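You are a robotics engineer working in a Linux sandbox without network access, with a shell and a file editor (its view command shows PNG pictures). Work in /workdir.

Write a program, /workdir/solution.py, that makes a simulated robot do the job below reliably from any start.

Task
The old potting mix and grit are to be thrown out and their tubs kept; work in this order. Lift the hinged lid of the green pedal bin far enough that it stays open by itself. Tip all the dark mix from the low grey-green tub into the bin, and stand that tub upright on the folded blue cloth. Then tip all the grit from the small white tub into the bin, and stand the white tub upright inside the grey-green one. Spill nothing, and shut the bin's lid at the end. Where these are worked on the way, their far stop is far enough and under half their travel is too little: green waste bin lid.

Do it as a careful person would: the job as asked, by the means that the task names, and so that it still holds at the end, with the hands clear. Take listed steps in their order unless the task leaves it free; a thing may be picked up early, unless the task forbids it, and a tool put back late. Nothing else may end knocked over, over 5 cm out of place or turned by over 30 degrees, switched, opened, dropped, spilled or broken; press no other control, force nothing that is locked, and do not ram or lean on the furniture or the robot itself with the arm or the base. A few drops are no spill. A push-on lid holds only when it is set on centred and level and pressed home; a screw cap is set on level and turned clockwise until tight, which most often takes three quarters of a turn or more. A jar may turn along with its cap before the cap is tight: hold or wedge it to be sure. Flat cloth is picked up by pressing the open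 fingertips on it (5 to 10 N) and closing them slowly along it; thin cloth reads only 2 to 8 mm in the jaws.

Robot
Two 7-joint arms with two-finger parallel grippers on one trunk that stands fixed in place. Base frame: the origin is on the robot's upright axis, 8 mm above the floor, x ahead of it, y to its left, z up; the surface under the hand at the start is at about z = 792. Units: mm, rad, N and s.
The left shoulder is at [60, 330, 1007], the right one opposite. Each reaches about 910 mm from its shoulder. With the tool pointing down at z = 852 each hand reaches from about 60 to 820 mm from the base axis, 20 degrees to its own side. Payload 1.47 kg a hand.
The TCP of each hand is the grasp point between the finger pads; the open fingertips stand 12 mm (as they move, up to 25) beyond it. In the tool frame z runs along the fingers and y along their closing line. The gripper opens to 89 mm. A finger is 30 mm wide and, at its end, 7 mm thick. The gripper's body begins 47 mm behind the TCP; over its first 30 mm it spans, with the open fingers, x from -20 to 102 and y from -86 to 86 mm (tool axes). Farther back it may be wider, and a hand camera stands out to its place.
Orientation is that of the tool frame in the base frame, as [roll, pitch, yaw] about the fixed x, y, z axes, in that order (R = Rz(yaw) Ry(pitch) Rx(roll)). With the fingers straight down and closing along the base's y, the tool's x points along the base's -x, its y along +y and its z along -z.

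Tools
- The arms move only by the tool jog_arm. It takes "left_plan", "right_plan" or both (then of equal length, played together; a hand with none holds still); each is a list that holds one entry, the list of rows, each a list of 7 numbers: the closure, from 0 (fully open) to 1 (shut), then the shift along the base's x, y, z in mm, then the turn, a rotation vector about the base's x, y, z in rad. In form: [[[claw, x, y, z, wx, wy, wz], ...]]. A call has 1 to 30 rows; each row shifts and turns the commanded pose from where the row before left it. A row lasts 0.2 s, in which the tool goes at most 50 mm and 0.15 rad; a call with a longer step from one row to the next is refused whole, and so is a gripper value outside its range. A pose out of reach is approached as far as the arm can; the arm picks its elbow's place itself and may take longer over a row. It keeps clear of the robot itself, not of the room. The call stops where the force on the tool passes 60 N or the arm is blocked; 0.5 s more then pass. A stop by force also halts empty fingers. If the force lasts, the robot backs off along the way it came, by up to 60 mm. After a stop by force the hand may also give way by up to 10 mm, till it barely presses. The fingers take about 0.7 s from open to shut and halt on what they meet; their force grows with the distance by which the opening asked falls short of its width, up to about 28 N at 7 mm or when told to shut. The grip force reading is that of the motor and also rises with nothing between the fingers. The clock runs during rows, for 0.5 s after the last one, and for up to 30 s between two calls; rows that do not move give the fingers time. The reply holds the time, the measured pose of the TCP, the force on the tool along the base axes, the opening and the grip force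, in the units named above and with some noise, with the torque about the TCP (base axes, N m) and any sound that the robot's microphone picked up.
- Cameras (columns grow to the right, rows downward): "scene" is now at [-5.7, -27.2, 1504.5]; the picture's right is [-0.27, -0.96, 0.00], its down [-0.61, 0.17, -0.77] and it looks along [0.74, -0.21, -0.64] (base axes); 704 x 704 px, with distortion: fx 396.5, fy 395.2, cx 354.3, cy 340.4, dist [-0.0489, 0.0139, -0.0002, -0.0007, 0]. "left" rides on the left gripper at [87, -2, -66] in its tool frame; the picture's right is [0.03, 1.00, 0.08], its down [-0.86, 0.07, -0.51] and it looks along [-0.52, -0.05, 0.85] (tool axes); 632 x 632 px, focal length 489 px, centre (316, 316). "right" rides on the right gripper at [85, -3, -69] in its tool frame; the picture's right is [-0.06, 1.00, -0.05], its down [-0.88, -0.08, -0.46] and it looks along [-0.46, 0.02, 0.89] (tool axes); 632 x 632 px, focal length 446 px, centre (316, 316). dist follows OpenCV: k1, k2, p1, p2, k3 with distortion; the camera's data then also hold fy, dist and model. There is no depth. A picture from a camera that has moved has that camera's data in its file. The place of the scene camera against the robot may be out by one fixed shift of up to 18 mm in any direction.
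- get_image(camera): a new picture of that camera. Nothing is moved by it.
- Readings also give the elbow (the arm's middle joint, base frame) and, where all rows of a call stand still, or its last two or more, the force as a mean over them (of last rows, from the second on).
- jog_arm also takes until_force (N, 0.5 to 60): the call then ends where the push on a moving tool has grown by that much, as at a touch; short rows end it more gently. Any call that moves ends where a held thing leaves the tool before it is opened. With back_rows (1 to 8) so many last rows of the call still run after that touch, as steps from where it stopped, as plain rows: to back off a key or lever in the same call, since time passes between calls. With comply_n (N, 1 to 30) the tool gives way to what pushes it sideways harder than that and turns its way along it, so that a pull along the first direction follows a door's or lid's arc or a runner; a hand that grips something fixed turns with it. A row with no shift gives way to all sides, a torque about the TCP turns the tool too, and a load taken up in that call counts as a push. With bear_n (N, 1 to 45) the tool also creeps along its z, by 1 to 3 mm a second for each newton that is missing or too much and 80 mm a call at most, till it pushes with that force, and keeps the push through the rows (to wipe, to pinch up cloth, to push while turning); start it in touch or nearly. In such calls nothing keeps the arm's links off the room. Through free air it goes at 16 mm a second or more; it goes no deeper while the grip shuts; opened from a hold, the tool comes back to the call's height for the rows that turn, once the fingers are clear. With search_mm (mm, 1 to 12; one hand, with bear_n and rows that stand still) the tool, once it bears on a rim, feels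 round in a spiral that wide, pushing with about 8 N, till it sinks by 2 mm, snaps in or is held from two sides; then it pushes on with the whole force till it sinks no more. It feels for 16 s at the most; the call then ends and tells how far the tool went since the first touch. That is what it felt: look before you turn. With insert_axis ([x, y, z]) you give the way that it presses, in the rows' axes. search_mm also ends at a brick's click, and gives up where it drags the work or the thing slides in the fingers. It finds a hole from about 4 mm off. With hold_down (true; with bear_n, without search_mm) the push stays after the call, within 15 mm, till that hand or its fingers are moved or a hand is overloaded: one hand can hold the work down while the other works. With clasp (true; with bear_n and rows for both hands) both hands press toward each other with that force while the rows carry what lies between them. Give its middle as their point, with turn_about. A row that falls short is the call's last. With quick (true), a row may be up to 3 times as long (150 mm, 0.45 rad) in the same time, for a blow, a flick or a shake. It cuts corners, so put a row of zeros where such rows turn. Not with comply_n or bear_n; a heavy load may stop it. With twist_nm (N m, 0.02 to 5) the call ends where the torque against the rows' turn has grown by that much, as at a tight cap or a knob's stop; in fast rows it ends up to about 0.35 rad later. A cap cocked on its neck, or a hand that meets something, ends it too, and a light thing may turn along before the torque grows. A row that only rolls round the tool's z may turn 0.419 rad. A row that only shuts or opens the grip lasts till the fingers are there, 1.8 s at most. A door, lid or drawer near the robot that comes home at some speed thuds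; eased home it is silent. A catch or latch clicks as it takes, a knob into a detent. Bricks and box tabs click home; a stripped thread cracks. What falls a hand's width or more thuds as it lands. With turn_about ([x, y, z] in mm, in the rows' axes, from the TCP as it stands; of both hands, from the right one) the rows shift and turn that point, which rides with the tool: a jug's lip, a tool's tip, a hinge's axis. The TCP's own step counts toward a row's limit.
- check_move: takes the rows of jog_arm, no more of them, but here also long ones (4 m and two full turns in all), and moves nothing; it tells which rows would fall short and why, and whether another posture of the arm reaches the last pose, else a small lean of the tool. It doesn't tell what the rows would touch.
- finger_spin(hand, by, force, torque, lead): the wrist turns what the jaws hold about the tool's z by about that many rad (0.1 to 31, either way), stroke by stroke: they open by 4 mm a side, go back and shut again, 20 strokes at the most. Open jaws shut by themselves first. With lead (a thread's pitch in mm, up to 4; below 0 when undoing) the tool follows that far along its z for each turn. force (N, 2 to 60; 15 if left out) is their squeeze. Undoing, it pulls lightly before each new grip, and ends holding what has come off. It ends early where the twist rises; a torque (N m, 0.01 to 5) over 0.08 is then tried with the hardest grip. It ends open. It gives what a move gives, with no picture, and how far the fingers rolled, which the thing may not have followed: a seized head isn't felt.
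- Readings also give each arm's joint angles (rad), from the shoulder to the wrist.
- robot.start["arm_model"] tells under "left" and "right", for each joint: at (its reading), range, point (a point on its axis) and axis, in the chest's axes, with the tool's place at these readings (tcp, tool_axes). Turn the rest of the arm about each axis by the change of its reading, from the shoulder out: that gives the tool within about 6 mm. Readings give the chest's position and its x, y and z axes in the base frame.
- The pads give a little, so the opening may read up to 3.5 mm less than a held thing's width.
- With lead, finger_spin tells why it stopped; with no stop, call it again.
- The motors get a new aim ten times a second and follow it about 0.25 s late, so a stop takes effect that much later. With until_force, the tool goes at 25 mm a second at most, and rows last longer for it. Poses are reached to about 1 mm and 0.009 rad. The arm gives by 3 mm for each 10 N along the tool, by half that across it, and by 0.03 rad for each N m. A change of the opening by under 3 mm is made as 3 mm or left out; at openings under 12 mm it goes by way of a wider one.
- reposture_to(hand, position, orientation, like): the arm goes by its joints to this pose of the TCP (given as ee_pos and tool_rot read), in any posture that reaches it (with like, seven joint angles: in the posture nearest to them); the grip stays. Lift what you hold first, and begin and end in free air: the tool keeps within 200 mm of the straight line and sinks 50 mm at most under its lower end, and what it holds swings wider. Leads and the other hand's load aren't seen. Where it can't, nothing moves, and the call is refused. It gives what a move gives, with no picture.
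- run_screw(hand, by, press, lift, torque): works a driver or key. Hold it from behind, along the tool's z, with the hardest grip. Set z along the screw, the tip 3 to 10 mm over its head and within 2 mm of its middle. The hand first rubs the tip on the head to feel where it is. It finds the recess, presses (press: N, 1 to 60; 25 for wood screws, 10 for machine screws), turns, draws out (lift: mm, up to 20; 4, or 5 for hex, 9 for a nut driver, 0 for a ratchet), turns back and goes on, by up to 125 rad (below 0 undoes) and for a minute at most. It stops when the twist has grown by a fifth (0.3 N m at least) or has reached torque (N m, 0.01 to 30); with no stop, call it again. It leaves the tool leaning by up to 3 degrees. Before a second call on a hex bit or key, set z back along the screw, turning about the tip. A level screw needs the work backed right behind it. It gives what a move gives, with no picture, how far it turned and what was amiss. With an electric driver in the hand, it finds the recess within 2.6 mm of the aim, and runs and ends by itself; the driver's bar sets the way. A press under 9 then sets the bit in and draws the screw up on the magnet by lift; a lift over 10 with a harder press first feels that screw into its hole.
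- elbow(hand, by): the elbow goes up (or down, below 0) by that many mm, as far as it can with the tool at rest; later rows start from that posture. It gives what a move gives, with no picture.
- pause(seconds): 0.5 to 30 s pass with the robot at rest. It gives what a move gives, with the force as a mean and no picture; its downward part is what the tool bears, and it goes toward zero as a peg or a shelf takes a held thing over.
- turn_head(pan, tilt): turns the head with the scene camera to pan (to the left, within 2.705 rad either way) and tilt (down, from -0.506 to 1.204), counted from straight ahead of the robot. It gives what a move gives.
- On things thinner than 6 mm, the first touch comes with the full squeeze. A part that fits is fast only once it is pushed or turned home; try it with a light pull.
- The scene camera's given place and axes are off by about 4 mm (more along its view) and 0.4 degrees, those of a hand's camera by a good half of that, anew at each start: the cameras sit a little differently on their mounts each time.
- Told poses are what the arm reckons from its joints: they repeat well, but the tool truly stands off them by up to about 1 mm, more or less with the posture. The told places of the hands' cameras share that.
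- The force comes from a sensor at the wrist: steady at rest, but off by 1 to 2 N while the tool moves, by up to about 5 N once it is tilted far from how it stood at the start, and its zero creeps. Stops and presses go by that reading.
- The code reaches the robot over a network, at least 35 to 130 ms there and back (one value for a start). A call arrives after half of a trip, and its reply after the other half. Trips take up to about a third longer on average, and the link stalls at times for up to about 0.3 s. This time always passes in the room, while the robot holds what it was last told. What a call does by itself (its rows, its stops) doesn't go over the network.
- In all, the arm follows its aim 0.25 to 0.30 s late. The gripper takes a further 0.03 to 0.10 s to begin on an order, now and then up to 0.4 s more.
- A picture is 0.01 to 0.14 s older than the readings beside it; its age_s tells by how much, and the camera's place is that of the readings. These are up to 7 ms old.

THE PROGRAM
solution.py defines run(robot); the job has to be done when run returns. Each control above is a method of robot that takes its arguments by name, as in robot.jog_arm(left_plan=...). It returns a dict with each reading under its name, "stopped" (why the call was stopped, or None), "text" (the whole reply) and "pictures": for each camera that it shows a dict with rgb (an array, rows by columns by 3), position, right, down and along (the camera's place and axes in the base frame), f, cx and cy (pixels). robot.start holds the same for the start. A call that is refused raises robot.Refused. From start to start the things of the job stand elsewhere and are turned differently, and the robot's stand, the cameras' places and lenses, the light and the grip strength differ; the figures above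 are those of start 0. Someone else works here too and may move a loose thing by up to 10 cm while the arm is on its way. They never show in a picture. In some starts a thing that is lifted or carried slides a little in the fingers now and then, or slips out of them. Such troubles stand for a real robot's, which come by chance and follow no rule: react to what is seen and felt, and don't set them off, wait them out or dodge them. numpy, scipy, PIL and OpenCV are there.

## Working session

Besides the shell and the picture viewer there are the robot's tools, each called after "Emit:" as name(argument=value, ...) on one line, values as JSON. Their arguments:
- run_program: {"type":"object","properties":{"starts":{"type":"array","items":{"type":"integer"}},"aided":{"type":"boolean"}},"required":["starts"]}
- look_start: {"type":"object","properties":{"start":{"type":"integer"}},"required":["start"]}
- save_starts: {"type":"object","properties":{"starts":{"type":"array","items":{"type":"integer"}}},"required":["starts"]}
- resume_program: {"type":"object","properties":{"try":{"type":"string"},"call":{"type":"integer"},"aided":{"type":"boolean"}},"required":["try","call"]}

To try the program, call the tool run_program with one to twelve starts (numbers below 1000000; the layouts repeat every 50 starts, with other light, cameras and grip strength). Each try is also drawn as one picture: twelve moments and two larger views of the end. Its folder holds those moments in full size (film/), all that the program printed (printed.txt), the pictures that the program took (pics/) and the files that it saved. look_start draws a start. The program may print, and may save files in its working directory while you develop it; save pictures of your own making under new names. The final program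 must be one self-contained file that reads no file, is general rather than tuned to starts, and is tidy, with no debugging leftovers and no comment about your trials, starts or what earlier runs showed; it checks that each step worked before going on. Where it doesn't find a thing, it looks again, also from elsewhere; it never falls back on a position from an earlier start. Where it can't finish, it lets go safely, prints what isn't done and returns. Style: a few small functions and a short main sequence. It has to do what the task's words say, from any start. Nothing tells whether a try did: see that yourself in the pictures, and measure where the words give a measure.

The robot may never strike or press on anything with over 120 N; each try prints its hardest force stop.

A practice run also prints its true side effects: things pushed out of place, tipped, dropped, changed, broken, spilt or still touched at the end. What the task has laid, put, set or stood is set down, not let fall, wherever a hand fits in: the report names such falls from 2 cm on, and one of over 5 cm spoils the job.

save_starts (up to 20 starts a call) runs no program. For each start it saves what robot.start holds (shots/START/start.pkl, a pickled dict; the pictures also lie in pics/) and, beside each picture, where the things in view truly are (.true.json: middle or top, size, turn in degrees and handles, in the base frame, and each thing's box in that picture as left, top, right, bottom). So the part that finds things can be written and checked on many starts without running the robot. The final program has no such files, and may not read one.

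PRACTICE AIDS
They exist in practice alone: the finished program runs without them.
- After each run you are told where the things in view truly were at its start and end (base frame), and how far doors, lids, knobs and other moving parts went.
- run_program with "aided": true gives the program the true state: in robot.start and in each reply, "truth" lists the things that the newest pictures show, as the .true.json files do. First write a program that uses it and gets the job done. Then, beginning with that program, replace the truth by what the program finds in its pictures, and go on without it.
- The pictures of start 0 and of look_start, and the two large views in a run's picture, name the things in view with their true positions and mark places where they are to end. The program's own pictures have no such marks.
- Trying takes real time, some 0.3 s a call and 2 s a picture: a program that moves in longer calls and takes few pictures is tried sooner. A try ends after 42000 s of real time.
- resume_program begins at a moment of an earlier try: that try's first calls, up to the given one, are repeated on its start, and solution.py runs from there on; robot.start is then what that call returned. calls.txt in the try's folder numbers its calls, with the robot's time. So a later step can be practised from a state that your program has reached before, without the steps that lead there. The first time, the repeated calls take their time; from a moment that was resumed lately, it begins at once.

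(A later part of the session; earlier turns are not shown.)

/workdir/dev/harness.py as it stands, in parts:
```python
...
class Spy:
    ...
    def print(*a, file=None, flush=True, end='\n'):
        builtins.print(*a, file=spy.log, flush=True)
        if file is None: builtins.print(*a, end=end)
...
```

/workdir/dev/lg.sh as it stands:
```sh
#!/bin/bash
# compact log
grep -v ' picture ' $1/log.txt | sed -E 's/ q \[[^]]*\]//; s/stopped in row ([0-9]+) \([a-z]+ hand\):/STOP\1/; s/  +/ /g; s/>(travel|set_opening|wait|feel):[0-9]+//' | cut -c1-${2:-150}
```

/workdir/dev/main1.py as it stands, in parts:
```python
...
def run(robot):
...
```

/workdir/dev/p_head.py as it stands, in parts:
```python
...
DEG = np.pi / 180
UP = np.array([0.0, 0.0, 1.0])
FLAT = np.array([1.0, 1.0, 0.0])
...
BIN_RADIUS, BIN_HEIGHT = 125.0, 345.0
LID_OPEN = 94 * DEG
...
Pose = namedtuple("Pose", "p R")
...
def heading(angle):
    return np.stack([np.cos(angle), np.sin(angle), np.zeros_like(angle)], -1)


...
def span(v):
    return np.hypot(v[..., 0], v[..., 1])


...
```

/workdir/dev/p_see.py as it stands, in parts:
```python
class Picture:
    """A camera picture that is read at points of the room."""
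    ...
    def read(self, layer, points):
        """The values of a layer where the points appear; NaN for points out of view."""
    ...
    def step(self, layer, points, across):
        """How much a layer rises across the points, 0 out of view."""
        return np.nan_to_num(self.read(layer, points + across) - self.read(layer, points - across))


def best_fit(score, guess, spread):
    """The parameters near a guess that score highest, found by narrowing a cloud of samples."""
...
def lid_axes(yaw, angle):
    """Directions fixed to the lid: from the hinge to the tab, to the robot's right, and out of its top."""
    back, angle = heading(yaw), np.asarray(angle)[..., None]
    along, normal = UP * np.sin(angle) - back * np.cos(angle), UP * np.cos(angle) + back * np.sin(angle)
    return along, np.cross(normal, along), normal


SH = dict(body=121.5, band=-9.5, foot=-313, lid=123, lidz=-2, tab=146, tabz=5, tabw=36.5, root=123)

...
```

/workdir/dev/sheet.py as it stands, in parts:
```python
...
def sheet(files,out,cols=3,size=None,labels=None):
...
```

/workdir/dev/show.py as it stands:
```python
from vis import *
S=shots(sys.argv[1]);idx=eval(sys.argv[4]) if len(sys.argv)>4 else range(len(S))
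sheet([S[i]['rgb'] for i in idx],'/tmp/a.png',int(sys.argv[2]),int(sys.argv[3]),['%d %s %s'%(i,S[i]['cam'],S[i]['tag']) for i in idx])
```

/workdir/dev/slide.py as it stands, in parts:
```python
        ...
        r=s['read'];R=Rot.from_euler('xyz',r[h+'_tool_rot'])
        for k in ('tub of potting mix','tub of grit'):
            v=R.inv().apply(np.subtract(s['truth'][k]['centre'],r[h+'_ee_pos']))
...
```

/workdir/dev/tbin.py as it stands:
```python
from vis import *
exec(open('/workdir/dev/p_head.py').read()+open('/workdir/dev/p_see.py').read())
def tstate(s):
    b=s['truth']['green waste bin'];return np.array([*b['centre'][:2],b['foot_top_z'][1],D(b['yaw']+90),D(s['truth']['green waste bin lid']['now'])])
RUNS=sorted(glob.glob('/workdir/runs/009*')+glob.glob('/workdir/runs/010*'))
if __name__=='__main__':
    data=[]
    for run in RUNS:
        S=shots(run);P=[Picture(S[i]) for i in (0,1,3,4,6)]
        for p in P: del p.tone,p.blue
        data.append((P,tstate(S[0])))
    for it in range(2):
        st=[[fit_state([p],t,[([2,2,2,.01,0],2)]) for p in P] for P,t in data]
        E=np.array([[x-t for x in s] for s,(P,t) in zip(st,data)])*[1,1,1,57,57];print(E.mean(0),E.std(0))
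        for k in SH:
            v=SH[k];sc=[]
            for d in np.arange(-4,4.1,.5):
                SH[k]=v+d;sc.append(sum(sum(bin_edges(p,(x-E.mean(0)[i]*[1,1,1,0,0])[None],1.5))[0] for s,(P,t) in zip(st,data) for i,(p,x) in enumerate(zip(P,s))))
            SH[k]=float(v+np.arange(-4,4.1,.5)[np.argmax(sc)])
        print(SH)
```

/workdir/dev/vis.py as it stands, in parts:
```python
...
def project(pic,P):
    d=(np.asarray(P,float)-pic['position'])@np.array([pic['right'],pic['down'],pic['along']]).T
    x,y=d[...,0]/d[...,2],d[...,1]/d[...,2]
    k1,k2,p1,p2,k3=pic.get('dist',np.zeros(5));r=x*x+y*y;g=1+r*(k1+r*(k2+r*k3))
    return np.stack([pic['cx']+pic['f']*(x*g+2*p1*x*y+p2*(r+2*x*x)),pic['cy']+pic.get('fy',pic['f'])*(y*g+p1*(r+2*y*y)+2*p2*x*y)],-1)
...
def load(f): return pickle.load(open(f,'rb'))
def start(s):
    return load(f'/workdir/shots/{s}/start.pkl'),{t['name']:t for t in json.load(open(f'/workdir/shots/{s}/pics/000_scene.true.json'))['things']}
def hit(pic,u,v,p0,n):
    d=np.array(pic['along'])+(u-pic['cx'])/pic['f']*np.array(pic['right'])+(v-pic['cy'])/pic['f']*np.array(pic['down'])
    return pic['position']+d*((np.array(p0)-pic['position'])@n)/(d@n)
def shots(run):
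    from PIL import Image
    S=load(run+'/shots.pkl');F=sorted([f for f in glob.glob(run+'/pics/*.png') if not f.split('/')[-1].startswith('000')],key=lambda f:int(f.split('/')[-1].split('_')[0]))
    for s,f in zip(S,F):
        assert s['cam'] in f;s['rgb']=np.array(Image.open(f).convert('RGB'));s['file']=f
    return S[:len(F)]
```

```bash
cd /workdir/dev && python3 - <<'E'
s=open('p_see.py').read()
s=s[:s.index('SH = dict')]
s+='''def grid(*axes):
    return np.stack(np.meshgrid(*axes), -1).reshape(-1, len(axes))


def green_edges(picture, edges, reach):
    return np.hstack([picture.step(picture.green, points, reach * inward) for points, inward in edges]).mean(1)


def body_match(picture, states, reach):
    """How clearly green ends on the outline of the bin's body, for states (x, y, z, yaw, lid angle)."""
    mouth = states[:, None, :3]
    view = picture.position - mouth
    facing, graze = np.arctan2(view[..., 1], view[..., 0]), np.arccos(np.minimum(121 / span(view), 1))
    front = heading(facing + graze * np.linspace(-0.9, 0.9, 20))
    sides = heading(facing + graze * np.tile([1, -1], 12))
    return green_edges(picture, [(mouth + 121 * front - 9.5 * UP, -UP),
                                 (mouth + 121 * front[:, ::2] - 316 * UP, 2 * UP),
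                                 (mouth + 121 * sides - np.linspace(30, 290, 24)[:, None] * UP, -sides)], reach)


def lid_match(picture, states, reach):
    """The same for the outline of the lid and of its dark tab."""
    along, right, normal = lid_axes(states[:, 3:4], states[:, 4:5])
    middle = states[:, None, :3] + BIN_RADIUS * (heading(states[:, 3:4]) + along) + 4 * UP
    around = np.linspace(25 * DEG, 335 * DEG, 40)[:, None]
    outward = np.cos(around) * along + np.sin(around) * right
    sign, share = np.tile([1, -1], 4)[:, None], np.linspace(-1, 1, 8)[:, None]
    return green_edges(picture, [(middle + 124 * outward - 1.5 * normal, -outward),
                                 (middle + (130 + 10 * share) * along + 36.5 * sign * right + 5 * normal, sign * right),
                                 (middle + 143 * along + 30 * share * right + 2 * normal, along),
                                 (middle + 122 * along + 30 * share * right + 5 * normal, -along)], reach)


def find_bin(pictures):
    def score(matches, reach):
        return lambda states: sum(match(p, states, reach) for p in pictures for match in matches)
    states = grid(np.arange(350, 950, 15), np.arange(-400, 400, 15), BENCH_GUESS + BIN_HEIGHT)
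    mouth = best_fit(score([body_match], 6), states[score([body_match], 14)(states).argmax()], 18)
    states = grid(*mouth, np.arange(-75, 76, 3) * DEG, np.linspace(0, LID_OPEN, 32))
    state = states[score([lid_match], 6)(states).argmax()]
    state = best_fit(score([body_match, lid_match], 3), state, [4, 4, 4, 2 * DEG, DEG])
    return state, [(body_match(p, state[None], 5)[0], lid_match(p, state[None], 5)[0]) for p in pictures]


BENCH_GUESS = 800
RING = heading(np.linspace(0, 2 * np.pi, 72, endpoint=False))


def ring_match(picture, centres, radius, reach, outward=RING):
    """How plainly an edge runs all the way round circles; texture averages out along each of twelve arcs."""
    steps = picture.step(picture.tone, centres[:, None] + radius * outward, reach * outward)
    arcs = steps.reshape(len(centres), 12, -1, 3).mean(2)
    strength = np.hypot(arcs.mean(2), 4 * arcs.std(2))
    return (strength / (strength + 0.25)).mean(1)
'''
open('p_see.py','w').write(s)
E
cat > tbin2.py <<'E'
from tbin import *
from multiprocessing import Pool
def one(run):
    S=shots(run);out=[]
    for name,idx in (('rest',(0,1)),('scene',(2,)),('close',(4,5)),('open',(7,8)),('openL',(7,)),('openR',(8,)),('end',(-3,-2))):
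        if len(S)<30: continue
        x,q=find_bin([Picture(S[i]) for i in idx]);out.append((name,run[-12:],(x-tstate(S[idx[0]]))*[1,1,1,57.3,57.3],np.max(q,0)))
    return out
def st(s):
    d,T=start(s);x,q=find_bin([Picture(p) for p in d['pictures'].values()]);return [('start',s,(x-tstate(dict(truth=T)))*[1,1,1,57.3,57.3],np.max(q,0))]
P=Pool(2);R=sum(P.map(one,RUNS)+P.map(st,range(38)),[])
for n in dict.fromkeys(r[0] for r in R):
    E=np.array([r[2] for r in R if r[0]==n]);Q=np.array([r[3] for r in R if r[0]==n])
    print(n,E.mean(0),E.std(0),np.abs(E).max(0),Q.min(0))
E
time OMP_NUM_THREADS=1 python3 tbin2.py
```

```text
rest [-0.9   0.69  1.22 -2.46  0.13] [ 2.09  1.44  2.59 11.73  0.72] [ 4.65  4.03  6.14 57.46  3.12] [0.59 0.35]
scene [-0.06  3.23  4.04  0.65  0.16] [9.81 7.41 3.89 0.53 0.15] [26.95 13.8  10.22  1.6   0.54] [0.52 0.34]
close [-0.64  0.51  0.35 -3.01  0.28] [ 1.83  1.52  2.47 10.5   0.85] [ 4.18  3.84  4.95 47.09  2.95] [0.55 0.24]
open [-0.64  0.61  1.26  0.02  1.24] [2.02 1.44 2.3  0.37 1.19] [4.67 3.31 5.25 0.76 3.81] [0.69 0.21]
openL [-0.11  0.63  1.62  0.32 -0.9 ] [2.61 2.09 2.49 0.49 1.4 ] [6.98 5.2  6.96 1.47 3.5 ] [0.75 0.21]
openR [-2.41 -0.43  2.76 -2.36 -3.38] [ 2.45  1.88  2.75  8.82 15.52] [ 6.48  4.67  7.45 43.66 75.42] [0.6  0.11]
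end [-0.67  0.49  1.16 -2.61  0.11] [ 2.01  1.38  2.62 11.87  0.74] [ 4.02  3.25  6.12 58.23  3.27] [0.6  0.35]
start [-0.04  4.35  0.98 -0.47  0.71] [9.44 6.01 7.18 7.16 1.11] [27.31 14.42 12.71 43.38  4.5 ] [0.42 0.28]
real	0m20.368s
user	0m37.672s
sys	0m0.766s
```

```bash
cd /workdir/dev && python3 - <<'E'
s=open('p_see.py').read()
s=s.replace("""    states = grid(*mouth, np.arange(-75, 76, 3) * DEG, np.linspace(0, LID_OPEN, 32))
    state = states[score([lid_match], 6)""","""    mouth = best_fit(score([body_match], 3), mouth, 4)
    states = grid(*mouth, np.arange(-75, 76, 2) * DEG, np.r_[0, 10:95:3] * DEG)
    state = states[score([lid_match], 5)""")
open('p_see.py','w').write(s)
E
OMP_NUM_THREADS=1 python3 tbin2.py
cat > ttub.py <<'E'
from tbin import *
from multiprocessing import Pool
TUBS={'tub of potting mix':(67,62),'tub of grit':(41.5,75)}
def feats(p,c,r):
    disc=p.read(p.tone,c+RING*np.linspace(.2,.95,12)[:,None,None]**.5*r).reshape(-1,3)
    out=p.read(p.tone,c+RING*np.array([r+25,r+35.])[:,None,None]).reshape(-1,3)
    vis=np.isfinite(disc[:,0]).mean();disc=disc[np.isfinite(disc[:,0])]
    away=((c-p.position)*FLAT)
    wall=p.read(p.tone,c+RING[RING@away>0]*np.array([r-3,r-5.])[:,None,None]).reshape(-1,3)
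    w=np.nanmedian(wall,0);o=np.nanmedian(out,0)
    return np.array([vis,w.mean()-np.percentile(disc.mean(1),15),w.mean()-o.mean(),w[1]-w[0],w[1]-w[2],w[1]-w[0]-o[1]+o[0],w.mean()])
def one(run):
    S=shots(run);out=[]
    for i,s in enumerate(S):
        if s['cam']=='scene' or not (s['tag'].startswith('pick') or i<2 or s['tag'] in('stand:346','stand:360','stand:347')): continue
        p=Picture(s)
        for n,(r,h) in TUBS.items():
            if n not in s['truth']: continue
            t=s['truth'][n];c=np.array([*t['centre'][:2],t['foot_top_z'][1]]);uv=project(s,c)
            if c[2]>905 or np.linalg.norm(c-p.position)<170: continue
            mid=hit(s,316,316,c,UP);G=grid(np.arange(250,1000,5),np.clip(mid[1],-350,350)+np.arange(-350,350,5),c[2])
            G=G[(np.abs(project(s,G)-316).max(1)<330)]
            if not len(G): continue
            m=ring_match(p,G,r,4)
            for k in range(4):
                x=best_fit(lambda C:ring_match(p,C,r,2),G[m.argmax()],[3,3,0]);m[span(G-x)<30]=0
                out.append((n,run,i,s['tag'],x,x-c,ring_match(p,x[None],r,2)[0],feats(p,x,r),np.linalg.norm(c-p.position),uv,k))
    return out
if __name__=='__main__':
    import warnings;warnings.simplefilter('ignore')
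    R=sum(Pool(2).map(one,RUNS),[]);pickle.dump(R,open('/tmp/tub.pkl','wb'))
E
time OMP_NUM_THREADS=1 python3 ttub.py 2>&1 | tail -3
cat > ttub2.py <<'E'
from tbin import *
R=load('/tmp/tub.pkl')
for n in ('tub of potting mix','tub of grit'):
    T=[r for r in R if r[0]==n and span(r[5])<8 and r[7][0]>.7];F=[r for r in R if r[0]==n and span(r[5])>=8 and r[7][0]>.7]
    print(n,len(T),len(F))
    for lo,hi in ((170,240),(240,330),(330,560),(560,1000)):
        t=[r for r in T if lo<r[8]<hi];print(lo,len(t),'score',np.percentile([r[6] for r in t],[0,5,50]),'err',np.percentile([span(r[5]) for r in t],[50,95,100]),'rank',np.bincount([r[10] for r in t]))
    print('false',np.percentile([r[6] for r in F],[50,90,99,100]))
    print('vis, wall-dark, wall-out, g-r, g-b, rel g-r, wall');print(np.nanpercentile([r[7] for r in T],[0,2,50,98,100],axis=0))
    for r in sorted(F,key=lambda r:-r[6])[:14]: print(r[1][-8:],r[2],r[3],r[5].round(),round(r[6],2),r[7])
E
python3 ttub2.py
```

```text
rest [-0.9   0.64  1.35  0.09 -0.01] [2.12 1.47 2.53 0.47 0.33] [5.09 4.03 6.13 1.24 1.07] [0.59 0.42]
scene [-0.17  3.19  4.15  0.63  0.16] [9.72 7.41 3.8  0.51 0.15] [26.23 13.77 10.29  1.6   0.52] [0.52 0.34]
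close [-0.67  0.49  0.53  0.15  0.06] [1.86 1.52 2.49 0.52 0.39] [4.61 3.82 5.13 1.8  1.4 ] [0.55 0.34]
open [-0.64  0.6   1.24  0.01  1.22] [2.07 1.46 2.37 0.36 1.3 ] [4.19 3.31 5.07 0.8  3.94] [0.69 0.21]
openL [-0.15  0.65  1.66  0.35 -1.07] [2.59 2.12 2.48 0.53 1.62] [6.87 5.15 6.84 1.55 3.5 ] [0.75 0.21]
openR [-2.58 -0.59  2.95  1.09 -3.87] [ 2.45  1.93  2.77  7.05 19.24] [ 6.92  4.68  7.43 34.08 93.6 ] [0.6  0.11]
end [-0.65  0.47  1.21  0.03  0.01] [2.06 1.39 2.55 0.62 0.38] [4.16 3.26 6.15 1.52 1.09] [0.6  0.43]
start [0.13 4.42 0.63 0.4  0.61] [ 9.44  5.93  7.58 20.8   1.11] [26.79 14.34 12.24 96.21  5.75] [0.42 0.09]
tub of potting mix 141 1411
170 24 score [0.47 0.49 0.63] err [2.94 5.65 5.79] rank [23  0  0  1]
240 69 score [0.65 0.66 0.73] err [2.49 4.72 7.41] rank [69]
330 22 score [0.63 0.65 0.69] err [2.44 7.56 7.88] rank [22]
560 25 score [0.46 0.48 0.64] err [4.19 6.75 7.42] rank [24  0  1]
false [0.36 0.49 0.56 0.64]
vis, wall-dark, wall-out, g-r, g-b, rel g-r, wall
[[ 0.8   0.37 -0.86 -0.08  0.02 -0.16  3.78]
 [ 0.93  0.39 -0.82 -0.08  0.05  0.03  3.84]
 [ 1.    0.97 -0.33  0.06  0.14  0.24  4.22]
 [ 1.    1.24  0.01  0.18  0.22  0.33  4.51]
 [ 1.    1.29  0.14  0.18  0.24  0.35  4.56]]
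9_start9 47 stand:347 [-15. -14.   0.] 0.64 [ 1.    0.19 -1.05 -0.01  0.24  0.18  3.73]
_start18 11 pick:293 [199. -16.   0.] 0.63 [ 1.    0.59 -0.39 -0.07  0.06  0.13  3.97]
_start10 10 pick:290 [5. 7. 0.] 0.62 [ 0.98  1.17 -0.18  0.02  0.09  0.31  4.14]
9_start2 10 pick:286 [366. -86.   0.] 0.62 [ 1.    0.47 -0.9   0.38  0.21  0.4   3.57]
_start14 47 stand:360 [-16.  -0.   0.] 0.62 [ 1.    0.76 -0.49  0.25 -0.33  0.42  4.17]
9_start1 24 pick:286 [240. 686.   0.] 0.59 [ 1.    0.68 -0.26 -0.19  0.22 -0.04  4.33]
9_start1 47 stand:347 [-14. -14.   0.] 0.59 [ 1.    0.48 -0.56  0.02  0.03  0.15  4.21]
9_start6 47 stand:347 [-16. -15.   0.] 0.59 [ 1.    0.39 -0.87  0.04  0.13  0.15  3.91]
9_start2 47 stand:347 [-15.   8.   0.] 0.58 [ 1.    1.11 -0.05  0.02  0.12  0.04  4.5 ]
_start13 0  [ 73. 528.   0.] 0.57 [ 1.    0.79 -0.11 -0.13  0.16 -0.14  4.49]
_start22 24 pick:290 [360. 588.   0.] 0.57 [ 1.    0.57 -0.31 -0.15  0.24  0.07  4.08]
9_start2 23 stand:347 [-9. 11.  0.] 0.57 [ 1.    0.92 -0.09  0.04  0.01  0.06  4.46]
_start10 47 stand:360 [-35.   3.   0.] 0.56 [ 1.    0.93 -0.09 -0.08 -0.2   0.1   4.6 ]
_start14 24 pick:290 [188. 937.   0.] 0.56 [ 1.    0.26 -0.27 -0.5   0.37 -0.34  4.46]
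tub of grit 198 1276
170 48 score [0.65 0.69 0.75] err [2.89 5.66 6.15] rank [48]
240 90 score [0.66 0.68 0.74] err [2.4  5.29 5.95] rank [90]
330 20 score [0.59 0.63 0.68] err [3.41 6.13 6.42] rank [12  3  4  1]
560 40 score [0.52 0.52 0.6 ] err [4.65 6.79 7.93] rank [12 23  3  2]
false [0.5  0.61 0.66 0.72]
vis, wall-dark, wall-out, g-r, g-b, rel g-r, wall
[[ 1.    0.54 -0.24 -0.18 -0.06 -0.05  4.29]
 [ 1.    0.65 -0.2  -0.15 -0.04  0.03  4.68]
 [ 1.    1.07  0.38 -0.03  0.08  0.12  5.16]
 [ 1.    1.65  0.67  0.06  0.18  0.19  5.45]
 [ 1.    1.74  0.78  0.07  0.19  0.24  5.54]]
_start11 0  [ 7. -8.  0.] 0.72 [ 1.    1.11  0.38 -0.03  0.05  0.13  5.04]
9_start2 0  [10. -0.  0.] 0.71 [1.   1.39 0.54 0.02 0.1  0.06 5.19]
_start22 10 pick:290 [ 373. -947.    0.] 0.68 [ 1.    0.67 -1.1   0.13 -0.13  0.42  3.28]
9_start5 10 pick:286 [ 212. -449.    0.] 0.68 [ 1.    0.6  -1.03 -0.3   0.41  0.19  3.5 ]
_start16 10 pick:290 [ 211. -805.    0.] 0.67 [ 1.    0.53 -1.25  0.06 -0.09  0.29  3.12]
_start10 24 pick:290 [279. -12.   0.] 0.67 [ 1.    0.4  -0.92 -0.28  0.18 -0.04  3.74]
_start16 10 pick:290 [ 456. -379.    0.] 0.67 [ 1.    0.02 -1.7  -0.11  0.06  0.16  2.87]
0_start9 14 pick:313 [ 308. -631.    0.] 0.67 [ 1.    0.63 -0.99 -0.13  0.21  0.1   3.62]
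9_start3 10 pick:286 [ 393. -764.    0.] 0.67 [ 1.    0.53 -1.36  0.09 -0.12  0.27  3.15]
9_start1 11 pick:289 [ 286. -671.    0.] 0.66 [ 1.    0.45 -0.94 -0.25  0.23 -0.13  3.58]
_start12 10 pick:286 [ 341. -462.    0.] 0.66 [ 1.    0.63 -0.9  -0.34  0.43  0.12  3.46]
_start12 10 pick:290 [ 342. -461.    0.] 0.66 [ 1.    0.42 -1.11 -0.28  0.41  0.16  3.25]
_start17 24 pick:290 [373.  79.   0.] 0.66 [ 1.    0.74 -0.31 -0.13  0.17 -0.01  4.12]
_start15 24 pick:290 [ 378. -207.    0.] 0.66 [ 1.    0.92 -0.4  -0.19  0.22 -0.03  4.25]
real	1m11.836s
user	2m5.277s
sys	0m9.142s
```

```bash
cd /workdir/dev && cat > ttub3.py <<'E'
from tbin import *
import warnings;warnings.simplefilter('ignore')
from ttub import TUBS
R=load('/tmp/tub.pkl');O=[];last=None
for r in R:
    if r[6]<.5 or r[7][0]<.6 or r[8]>700 and span(r[5])<14: continue
    if r[1]!=last: S=shots(r[1]);last=r[1];li=None
    if r[2]!=li: p=Picture(S[r[2]]);li=r[2];med=np.median(p.tone[:400:4,::4],(0,1))
    c=r[4];rad=TUBS[r[0]][0]
    if np.linalg.norm(c-p.position)>700: continue
    far=RING[RING@(c-p.position)>0]
    w=np.nanmedian(p.read(p.tone,c+(rad-3.5)*far),0)
    inside=p.read(p.tone,c+rad*RING*np.linspace(.3,.9,8)[:,None,None]).mean(-1)
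    f=np.array([w.mean()-np.nanpercentile(inside,15),(w-med).mean(),w[1]-w[0],w[1]-w[2],(w-med)[1]-(w-med)[0],(w-med)[1]-(w-med)[2]])
    g=np.linspace(-100,100,120);crop=np.nan_to_num(np.exp(p.read(p.tone,c+np.dstack([*np.meshgrid(g,g),np.zeros((120,120))])))-12).clip(0,255).astype(np.uint8)
    O.append((r[0],span(r[5])<14,r[6],f,crop,r[1][-7:]+' %d'%r[2],span(r[5])))
pickle.dump(O,open('/tmp/tub2.pkl','wb'))
E
python3 ttub3.py; cat > ttub4.py <<'E'
from tbin import *
O=load('/tmp/tub2.pkl');ims=[];lab=[]
for n in ('tub of potting mix','tub of grit'):
    T=np.array([o[3] for o in O if o[0]==n and o[1]]);print(n,len(T));print(np.nanpercentile(T,[0,2,50,98,100],axis=0))
    lo,hi=np.nanmin(T,0)-.03,np.nanmax(T,0)+.03
    F=[(o[2]-np.nan_to_num(np.maximum(0,np.maximum(lo-o[3],o[3]-hi)).sum(),nan=1),o) for o in O if o[0]==n and o[6]>45]
    for s,o in sorted(F,key=lambda x:-x[0])[:12]: print(o[5],round(s,2),o[3]);ims.append(o[4]);lab.append('%.2f'%s)
sheet(ims,'/tmp/a.png',12,150,lab)
E
python3 ttub4.py
```

```text
tub of potting mix 117
[[ 0.33 -0.84 -0.06  0.01  0.06 -0.3 ]
 [ 0.37 -0.76 -0.04  0.04  0.1  -0.3 ]
 [ 1.02 -0.32  0.07  0.14  0.25 -0.08]
 [ 1.28  0.01  0.17  0.21  0.34  0.06]
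 [ 1.33  0.07  0.18  0.22  0.37  0.1 ]]
start18 11 0.63 [ 0.6  -0.34  0.03  0.17  0.21 -0.19]
_start2 10 0.44 [ 0.48 -0.42 -0.07  0.16 -0.03 -0.24]
_start1 24 0.37 [ 0.9  -0.02 -0.12  0.1  -0.09 -0.18]
start22 24 0.36 [ 0.85 -0.3  -0.15  0.15 -0.1  -0.09]
start22 24 0.32 [ 0.58 -0.49 -0.18  0.21 -0.13 -0.03]
_start1 24 0.3 [ 0.63 -0.3  -0.19  0.22 -0.16 -0.06]
start17 47 0.29 [ 0.92  0.27 -0.12  0.28  0.   -0.05]
start17 10 0.28 [ 0.15 -0.68 -0.02  0.03  0.12 -0.41]
_start2 10 0.13 [ 0.12 -0.96  0.39  0.24  0.44 -0.15]
start18 10 -0.01 [ 1.59  0.06 -0.2   0.31 -0.08  0.07]
_start2 10 -0.05 [ 1.57 -0.03 -0.13  0.46 -0.08  0.07]
start15 24 -0.18 [ 0.36 -0.05 -0.39  0.34 -0.32  0.11]
tub of grit 173
[[ 0.56 -0.33 -0.16 -0.06 -0.17 -0.33]
 [ 0.67 -0.05 -0.14 -0.04 -0.12 -0.31]
 [ 1.15  0.38 -0.03  0.07  0.11 -0.15]
 [ 1.78  0.62  0.07  0.17  0.2  -0.04]
 [ 1.93  0.67  0.09  0.2   0.25  0.  ]]
_start8 12 0.6 [ 1.12 -0.25  0.    0.09  0.17 -0.13]
_start1 24 0.6 [ 0.93 -0.22 -0.14  0.17 -0.12 -0.11]
_start1 24 0.59 [ 0.73 -0.37 -0.15  0.14 -0.12 -0.13]
_start1 11 0.59 [ 0.97 -0.34  0.06  0.17  0.23 -0.11]
_start5 12 0.58 [ 0.83 -0.32 -0.1   0.1   0.06 -0.05]
start17 11 0.57 [ 0.97 -0.37  0.1   0.18  0.26 -0.2 ]
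start17 24 0.56 [ 1.19 -0.23 -0.1   0.29 -0.02 -0.1 ]
start16 12 0.54 [ 1.27 -0.26  0.09  0.11  0.31 -0.14]
_start7 12 0.53 [ 1.25 -0.34  0.14  0.09  0.24 -0.13]
_start7 11 0.53 [ 1.22 -0.29  0.14  0.11  0.25 -0.11]
_start5 14 0.53 [ 0.75 -0.09 -0.2   0.12 -0.03  0.02]
_start1 11 0.52 [ 1.09 -0.18  0.08  0.1   0.25 -0.18]
```

View /tmp/a.png

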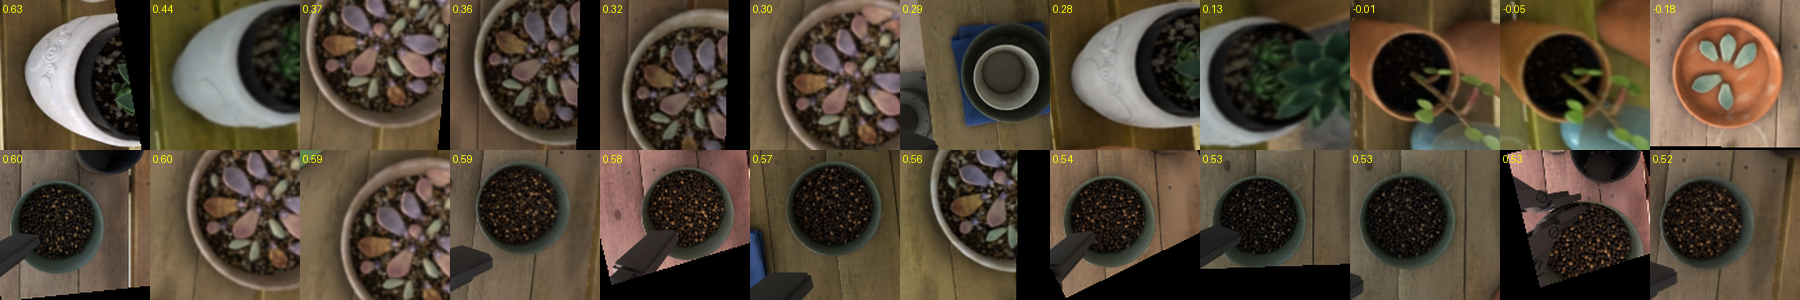

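```bash
cd /workdir/dev && cat > thand.py <<'E'
from tbin import *
import warnings;warnings.simplefilter('ignore')
from ttub import TUBS
import re
def poses(run,d):
    """tool pose at each picture, from the camera's place"""
    out={}
    for h in ('left','right'):
        c=d['pictures'][h];C=np.array([c['right'],c['down'],c['along']]).T;R=Rot.from_euler('xyz',d[h+'_tool_rot']).as_matrix()
        out[h]=(C.T@R,C.T@(np.array(d[h+'_ee_pos'])-c['position']))
    def f(c):
        C=np.array([c['right'],c['down'],c['along']]).T;return Pose(c['position']+C@out[c['cam']][1],C@out[c['cam']][0])
    return f
def one(run):
    S=shots(run);d,_=start(int(run.split('start')[1]));tp=poses(run,d);out=[]
    for i,s in enumerate(S):
        if s['cam']=='scene': continue
        tag=s['tag'].split('>')[-1];P=tp(s)
        if tag=='pick:301':
            n='tub of potting mix' if i<20 else 'tub of grit';r,h=TUBS[n];t=s['truth'][n];c=np.array([*t['centre'][:2],t['foot_top_z'][1]]);p=Picture(s)
            x=best_fit(lambda C:ring_match(p,C,r,1.5),c,[3,3,0]);P0=Pose(P.p-17*UP,P.R);bias=P.R.T@(x-c);rim=P0.R.T@(x-P0.p);sc0=ring_match(p,x[None],r,1.5)[0]
        if tag in('pick:313','stand:349','stand:352'):
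            p=Picture(s);piv=np.array([0,0,8.])
            def model(X):
                T=P.R@Rot.from_rotvec(X[:,:3]@P0.R).as_matrix()
                return P.p+P.R@piv+np.einsum('nij,nj->ni',T,rim-piv+X[:,3:]@P0.R),T@P0.R.T
            def score(X,reach):
                c,A=model(X);return ring_match(p,c,r,reach,RING@A.transpose(0,2,1))-0.01*((X/[.25,.15,1,2,1,5])**2).sum(1)
            x=best_fit(lambda X:score(X,3),np.zeros(6),[.12,.2,0,1,1,3])
            x=best_fit(lambda X:score(X,1.5),x,[.03,.03,0,1,1,2])
            c,A=model(x[None]);cen=c[0]-A[0][:,2]*h/2-P.R@bias;t=s['truth'][n]
            out.append('%s %d %s %s tilt %2.0f true %2d err %s sc %.2f/%.2f x %s'%(run[-7:],i,n[7:11],tag,np.degrees(np.arccos(A[0][2,2])),t['tilt'],(cen-t['centre']).round(),score(x[None],1.5)[0],sc0,x[3:].round()))
    return out
from multiprocessing import Pool
O=sum(Pool(2).map(one,sorted(glob.glob('/workdir/runs/010*'))),[])
print('\n'.join(sorted([o for o in O if 'stand:349' in o],key=lambda o:o.split()[2])))
E
OMP_NUM_THREADS=1 python3 thand.py
```

```text
start10 33 grit stand:349 tilt  6 true  3 err [-0. -0. -4.] sc 0.65/0.51 x [ 2. -0. -3.]
start10 43 grit stand:349 tilt  8 true  5 err [-0. -1.  1.] sc 0.57/0.57 x [-2.  1. -3.]
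start12 33 grit stand:349 tilt  5 true  2 err [-3.  0. -2.] sc 0.32/0.39 x [-1.  1. -1.]
start12 43 grit stand:349 tilt 12 true  6 err [ 2. -1. -0.] sc 0.51/0.64 x [-1.  1. -3.]
start13 33 grit stand:349 tilt 30 true  6 err [ 14.   8. -14.] sc 0.35/0.47 x [-1.  0. -9.]
start13 43 grit stand:349 tilt  7 true  2 err [ 2.  2. -5.] sc 0.36/0.53 x [-1.  1. -4.]
start14 33 grit stand:349 tilt 17 true  2 err [ 4.  7. -9.] sc 0.49/0.52 x [-0.  0. -3.]
start14 43 grit stand:349 tilt nan true  2 err [-0. -2. -1.] sc 0.57/0.68 x [ 0.  1. -3.]
start15 33 grit stand:349 tilt 14 true 11 err [-0.  2.  1.] sc 0.62/0.60 x [-1.  1.  0.]
start15 43 grit stand:349 tilt  8 true  5 err [-2.  2. -1.] sc 0.52/0.61 x [-3.  0. -1.]
start16 33 grit stand:349 tilt  3 true  2 err [ 0. -1. -2.] sc 0.65/0.68 x [-0. -0. -2.]
start16 43 grit stand:349 tilt 15 true  3 err [ 3.  4. -9.] sc 0.42/0.61 x [ 1.  0. -4.]
start17 33 grit stand:349 tilt 26 true  4 err [  6. -10.  -7.] sc 0.45/0.42 x [ 1.  0. -6.]
start17 43 grit stand:349 tilt 13 true  5 err [ 1.  3. -5.] sc 0.40/0.52 x [ 0.  1. -2.]
start18 33 grit stand:349 tilt 25 true  2 err [  9.  13. -19.] sc 0.33/0.41 x [ 1.  1. -9.]
start18 43 grit stand:349 tilt  2 true  2 err [ 1. -1. -5.] sc 0.47/0.60 x [-0.  1. -6.]
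start19 33 grit stand:349 tilt 11 true 11 err [-2.  1. -2.] sc 0.48/0.61 x [ 2. -0. -2.]
start19 43 grit stand:349 tilt 10 true  4 err [ -3.   5. -10.] sc 0.37/0.59 x [-0.  1. -8.]
start21 33 grit stand:349 tilt  9 true 10 err [-4.  3. -3.] sc 0.48/0.59 x [-0. -0. -3.]
start21 43 grit stand:349 tilt 12 true  2 err [-5. -4.  4.] sc 0.38/0.40 x [1. 0. 0.]
start22 33 grit stand:349 tilt  2 true  2 err [-1. -1. -2.] sc 0.56/0.67 x [-2.  1. -3.]
start22 43 grit stand:349 tilt 10 true  5 err [-8. -3.  2.] sc 0.28/0.37 x [-0. -0. -3.]
_start9 33 grit stand:349 tilt 21 true  4 err [ -1.  10. -15.] sc 0.44/0.51 x [-2.  0. -6.]
_start9 47 grit stand:349 tilt  0 true  2 err [-0. -1.  0.] sc 0.43/0.58 x [-1.  1. -2.]
start10 19 pott stand:349 tilt 28 true  5 err [  7. -16. -28.] sc 0.36/0.32 x [ 1. -0. -8.]
start12 19 pott stand:349 tilt  8 true 23 err [-12.   8.  -2.] sc 0.20/0.33 x [-1.  0. -3.]
start13 19 pott stand:349 tilt  7 true  8 err [-8. -3.  0.] sc 0.23/0.27 x [-0.  0. -1.]
start14 19 pott stand:349 tilt  8 true  5 err [ 4. -1. -8.] sc 0.43/0.46 x [ 2.  0. -6.]
start15 19 pott stand:349 tilt 13 true 10 err [-12.   2.  -5.] sc 0.27/0.31 x [ 0. -0. -1.]
start16 19 pott stand:349 tilt 25 true  8 err [-12.  -9. -22.] sc 0.26/0.29 x [-1. -0. -7.]
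start17 19 pott stand:349 tilt 28 true  5 err [  1. -18. -27.] sc 0.39/0.38 x [-2. -1. -8.]
start18 19 pott stand:349 tilt  6 true  5 err [-3.  2.  2.] sc 0.24/0.28 x [ 1. -1.  0.]
start19 19 pott stand:349 tilt  2 true  6 err [-6.  2.  6.] sc 0.23/0.25 x [0. 0. 1.]
start21 19 pott stand:349 tilt  3 true  5 err [-2.  3.  5.] sc 0.30/0.33 x [ 1. -0. -0.]
start22 19 pott stand:349 tilt  4 true  7 err [-6.  4. 11.] sc 0.25/0.28 x [ 1.  0. -3.]
_start9 19 pott stand:349 tilt nan true 10 err [-5.  5.  9.] sc 0.26/0.30 x [ 1.  0. -1.]
```

```bash
cd /workdir && dev/lg.sh runs/010_start9 | grep -B9 -A4 '^moved'; dev/lg.sh runs/009_start11 | sed -n '/^141 /,/^150 /p'; python3 dev/show.py runs/010_start12 6 320 '[14,15,17,18,19,22,23,29,31,32,33,43,44,45,46,47,48,49]'
```

```text
136 t163 stand:357 L [452. 260. 917.] F [-0.1 0.1 0. ] w 22.0 
138 t165 stand:359 L [ 404. 251. 1043.] F [-0.1 0.3 0.4] w 88.8 
141 t168 rest:172 L [ 264. 223. 1320.] F [0.1 0.2 0.8] w 88.8 
142 t168 rest:176 L [ 264. 224. 1319.] F [0.2 0. 0. ] w 88.8 
145 t172 pick:292 R [ 394. 206. 1035.] F [ 0.5 0. -0.2] w 88.8 
148 t174 pick:296 R [404. 221. 948.] F [ 0.3 -0.2 -0.1] w 88.8 
150 t175 pick:298 R [405. 222. 949.] F [ 0.4 -0.2 0.1] w 29.6 
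152 t177 pick:300 R [421. 246. 896.] F [ 1.1 -0.2 16.5] w 30.0 
 * tub of grit [401. 220. 834. 4.]
moved
155 t179 pick:306 R [418. 243. 940.] F [0.7 0.2 0.1] w 29.6 
 * tub of grit [399. 218. 831. 0.]
156 t181 pick:306 R [418. 243. 940.] F [ 0.5 0.2 -0.1] w 88.4 
159 t182 pick:307>pick:292 R [ 343. 197. 1036.] F [ 0.5 0. -0.3] w 88.4 
141 t156 pick:288 R [ 343. 201. 1039.] F [ 0. 0.4 -0.2] w 88.9 
144 t157 pick:292 R [346. 209. 952.] F [-0.1 0.3 -0.4] w 88.9 
146 t159 pick:294 R [347. 209. 951.] F [ 0.1 0.2 -0.3] w 29.6 
148 t161 pick:296 R [358. 232. 876.] F [ 0. 0.3 -0.4] w 29.6 
 * tub of grit [395. 317. 834. 0.]
150 t162 pick:298 R [357. 232. 876.] F [-0.1 0.4 -0.3] w 0.0 
```

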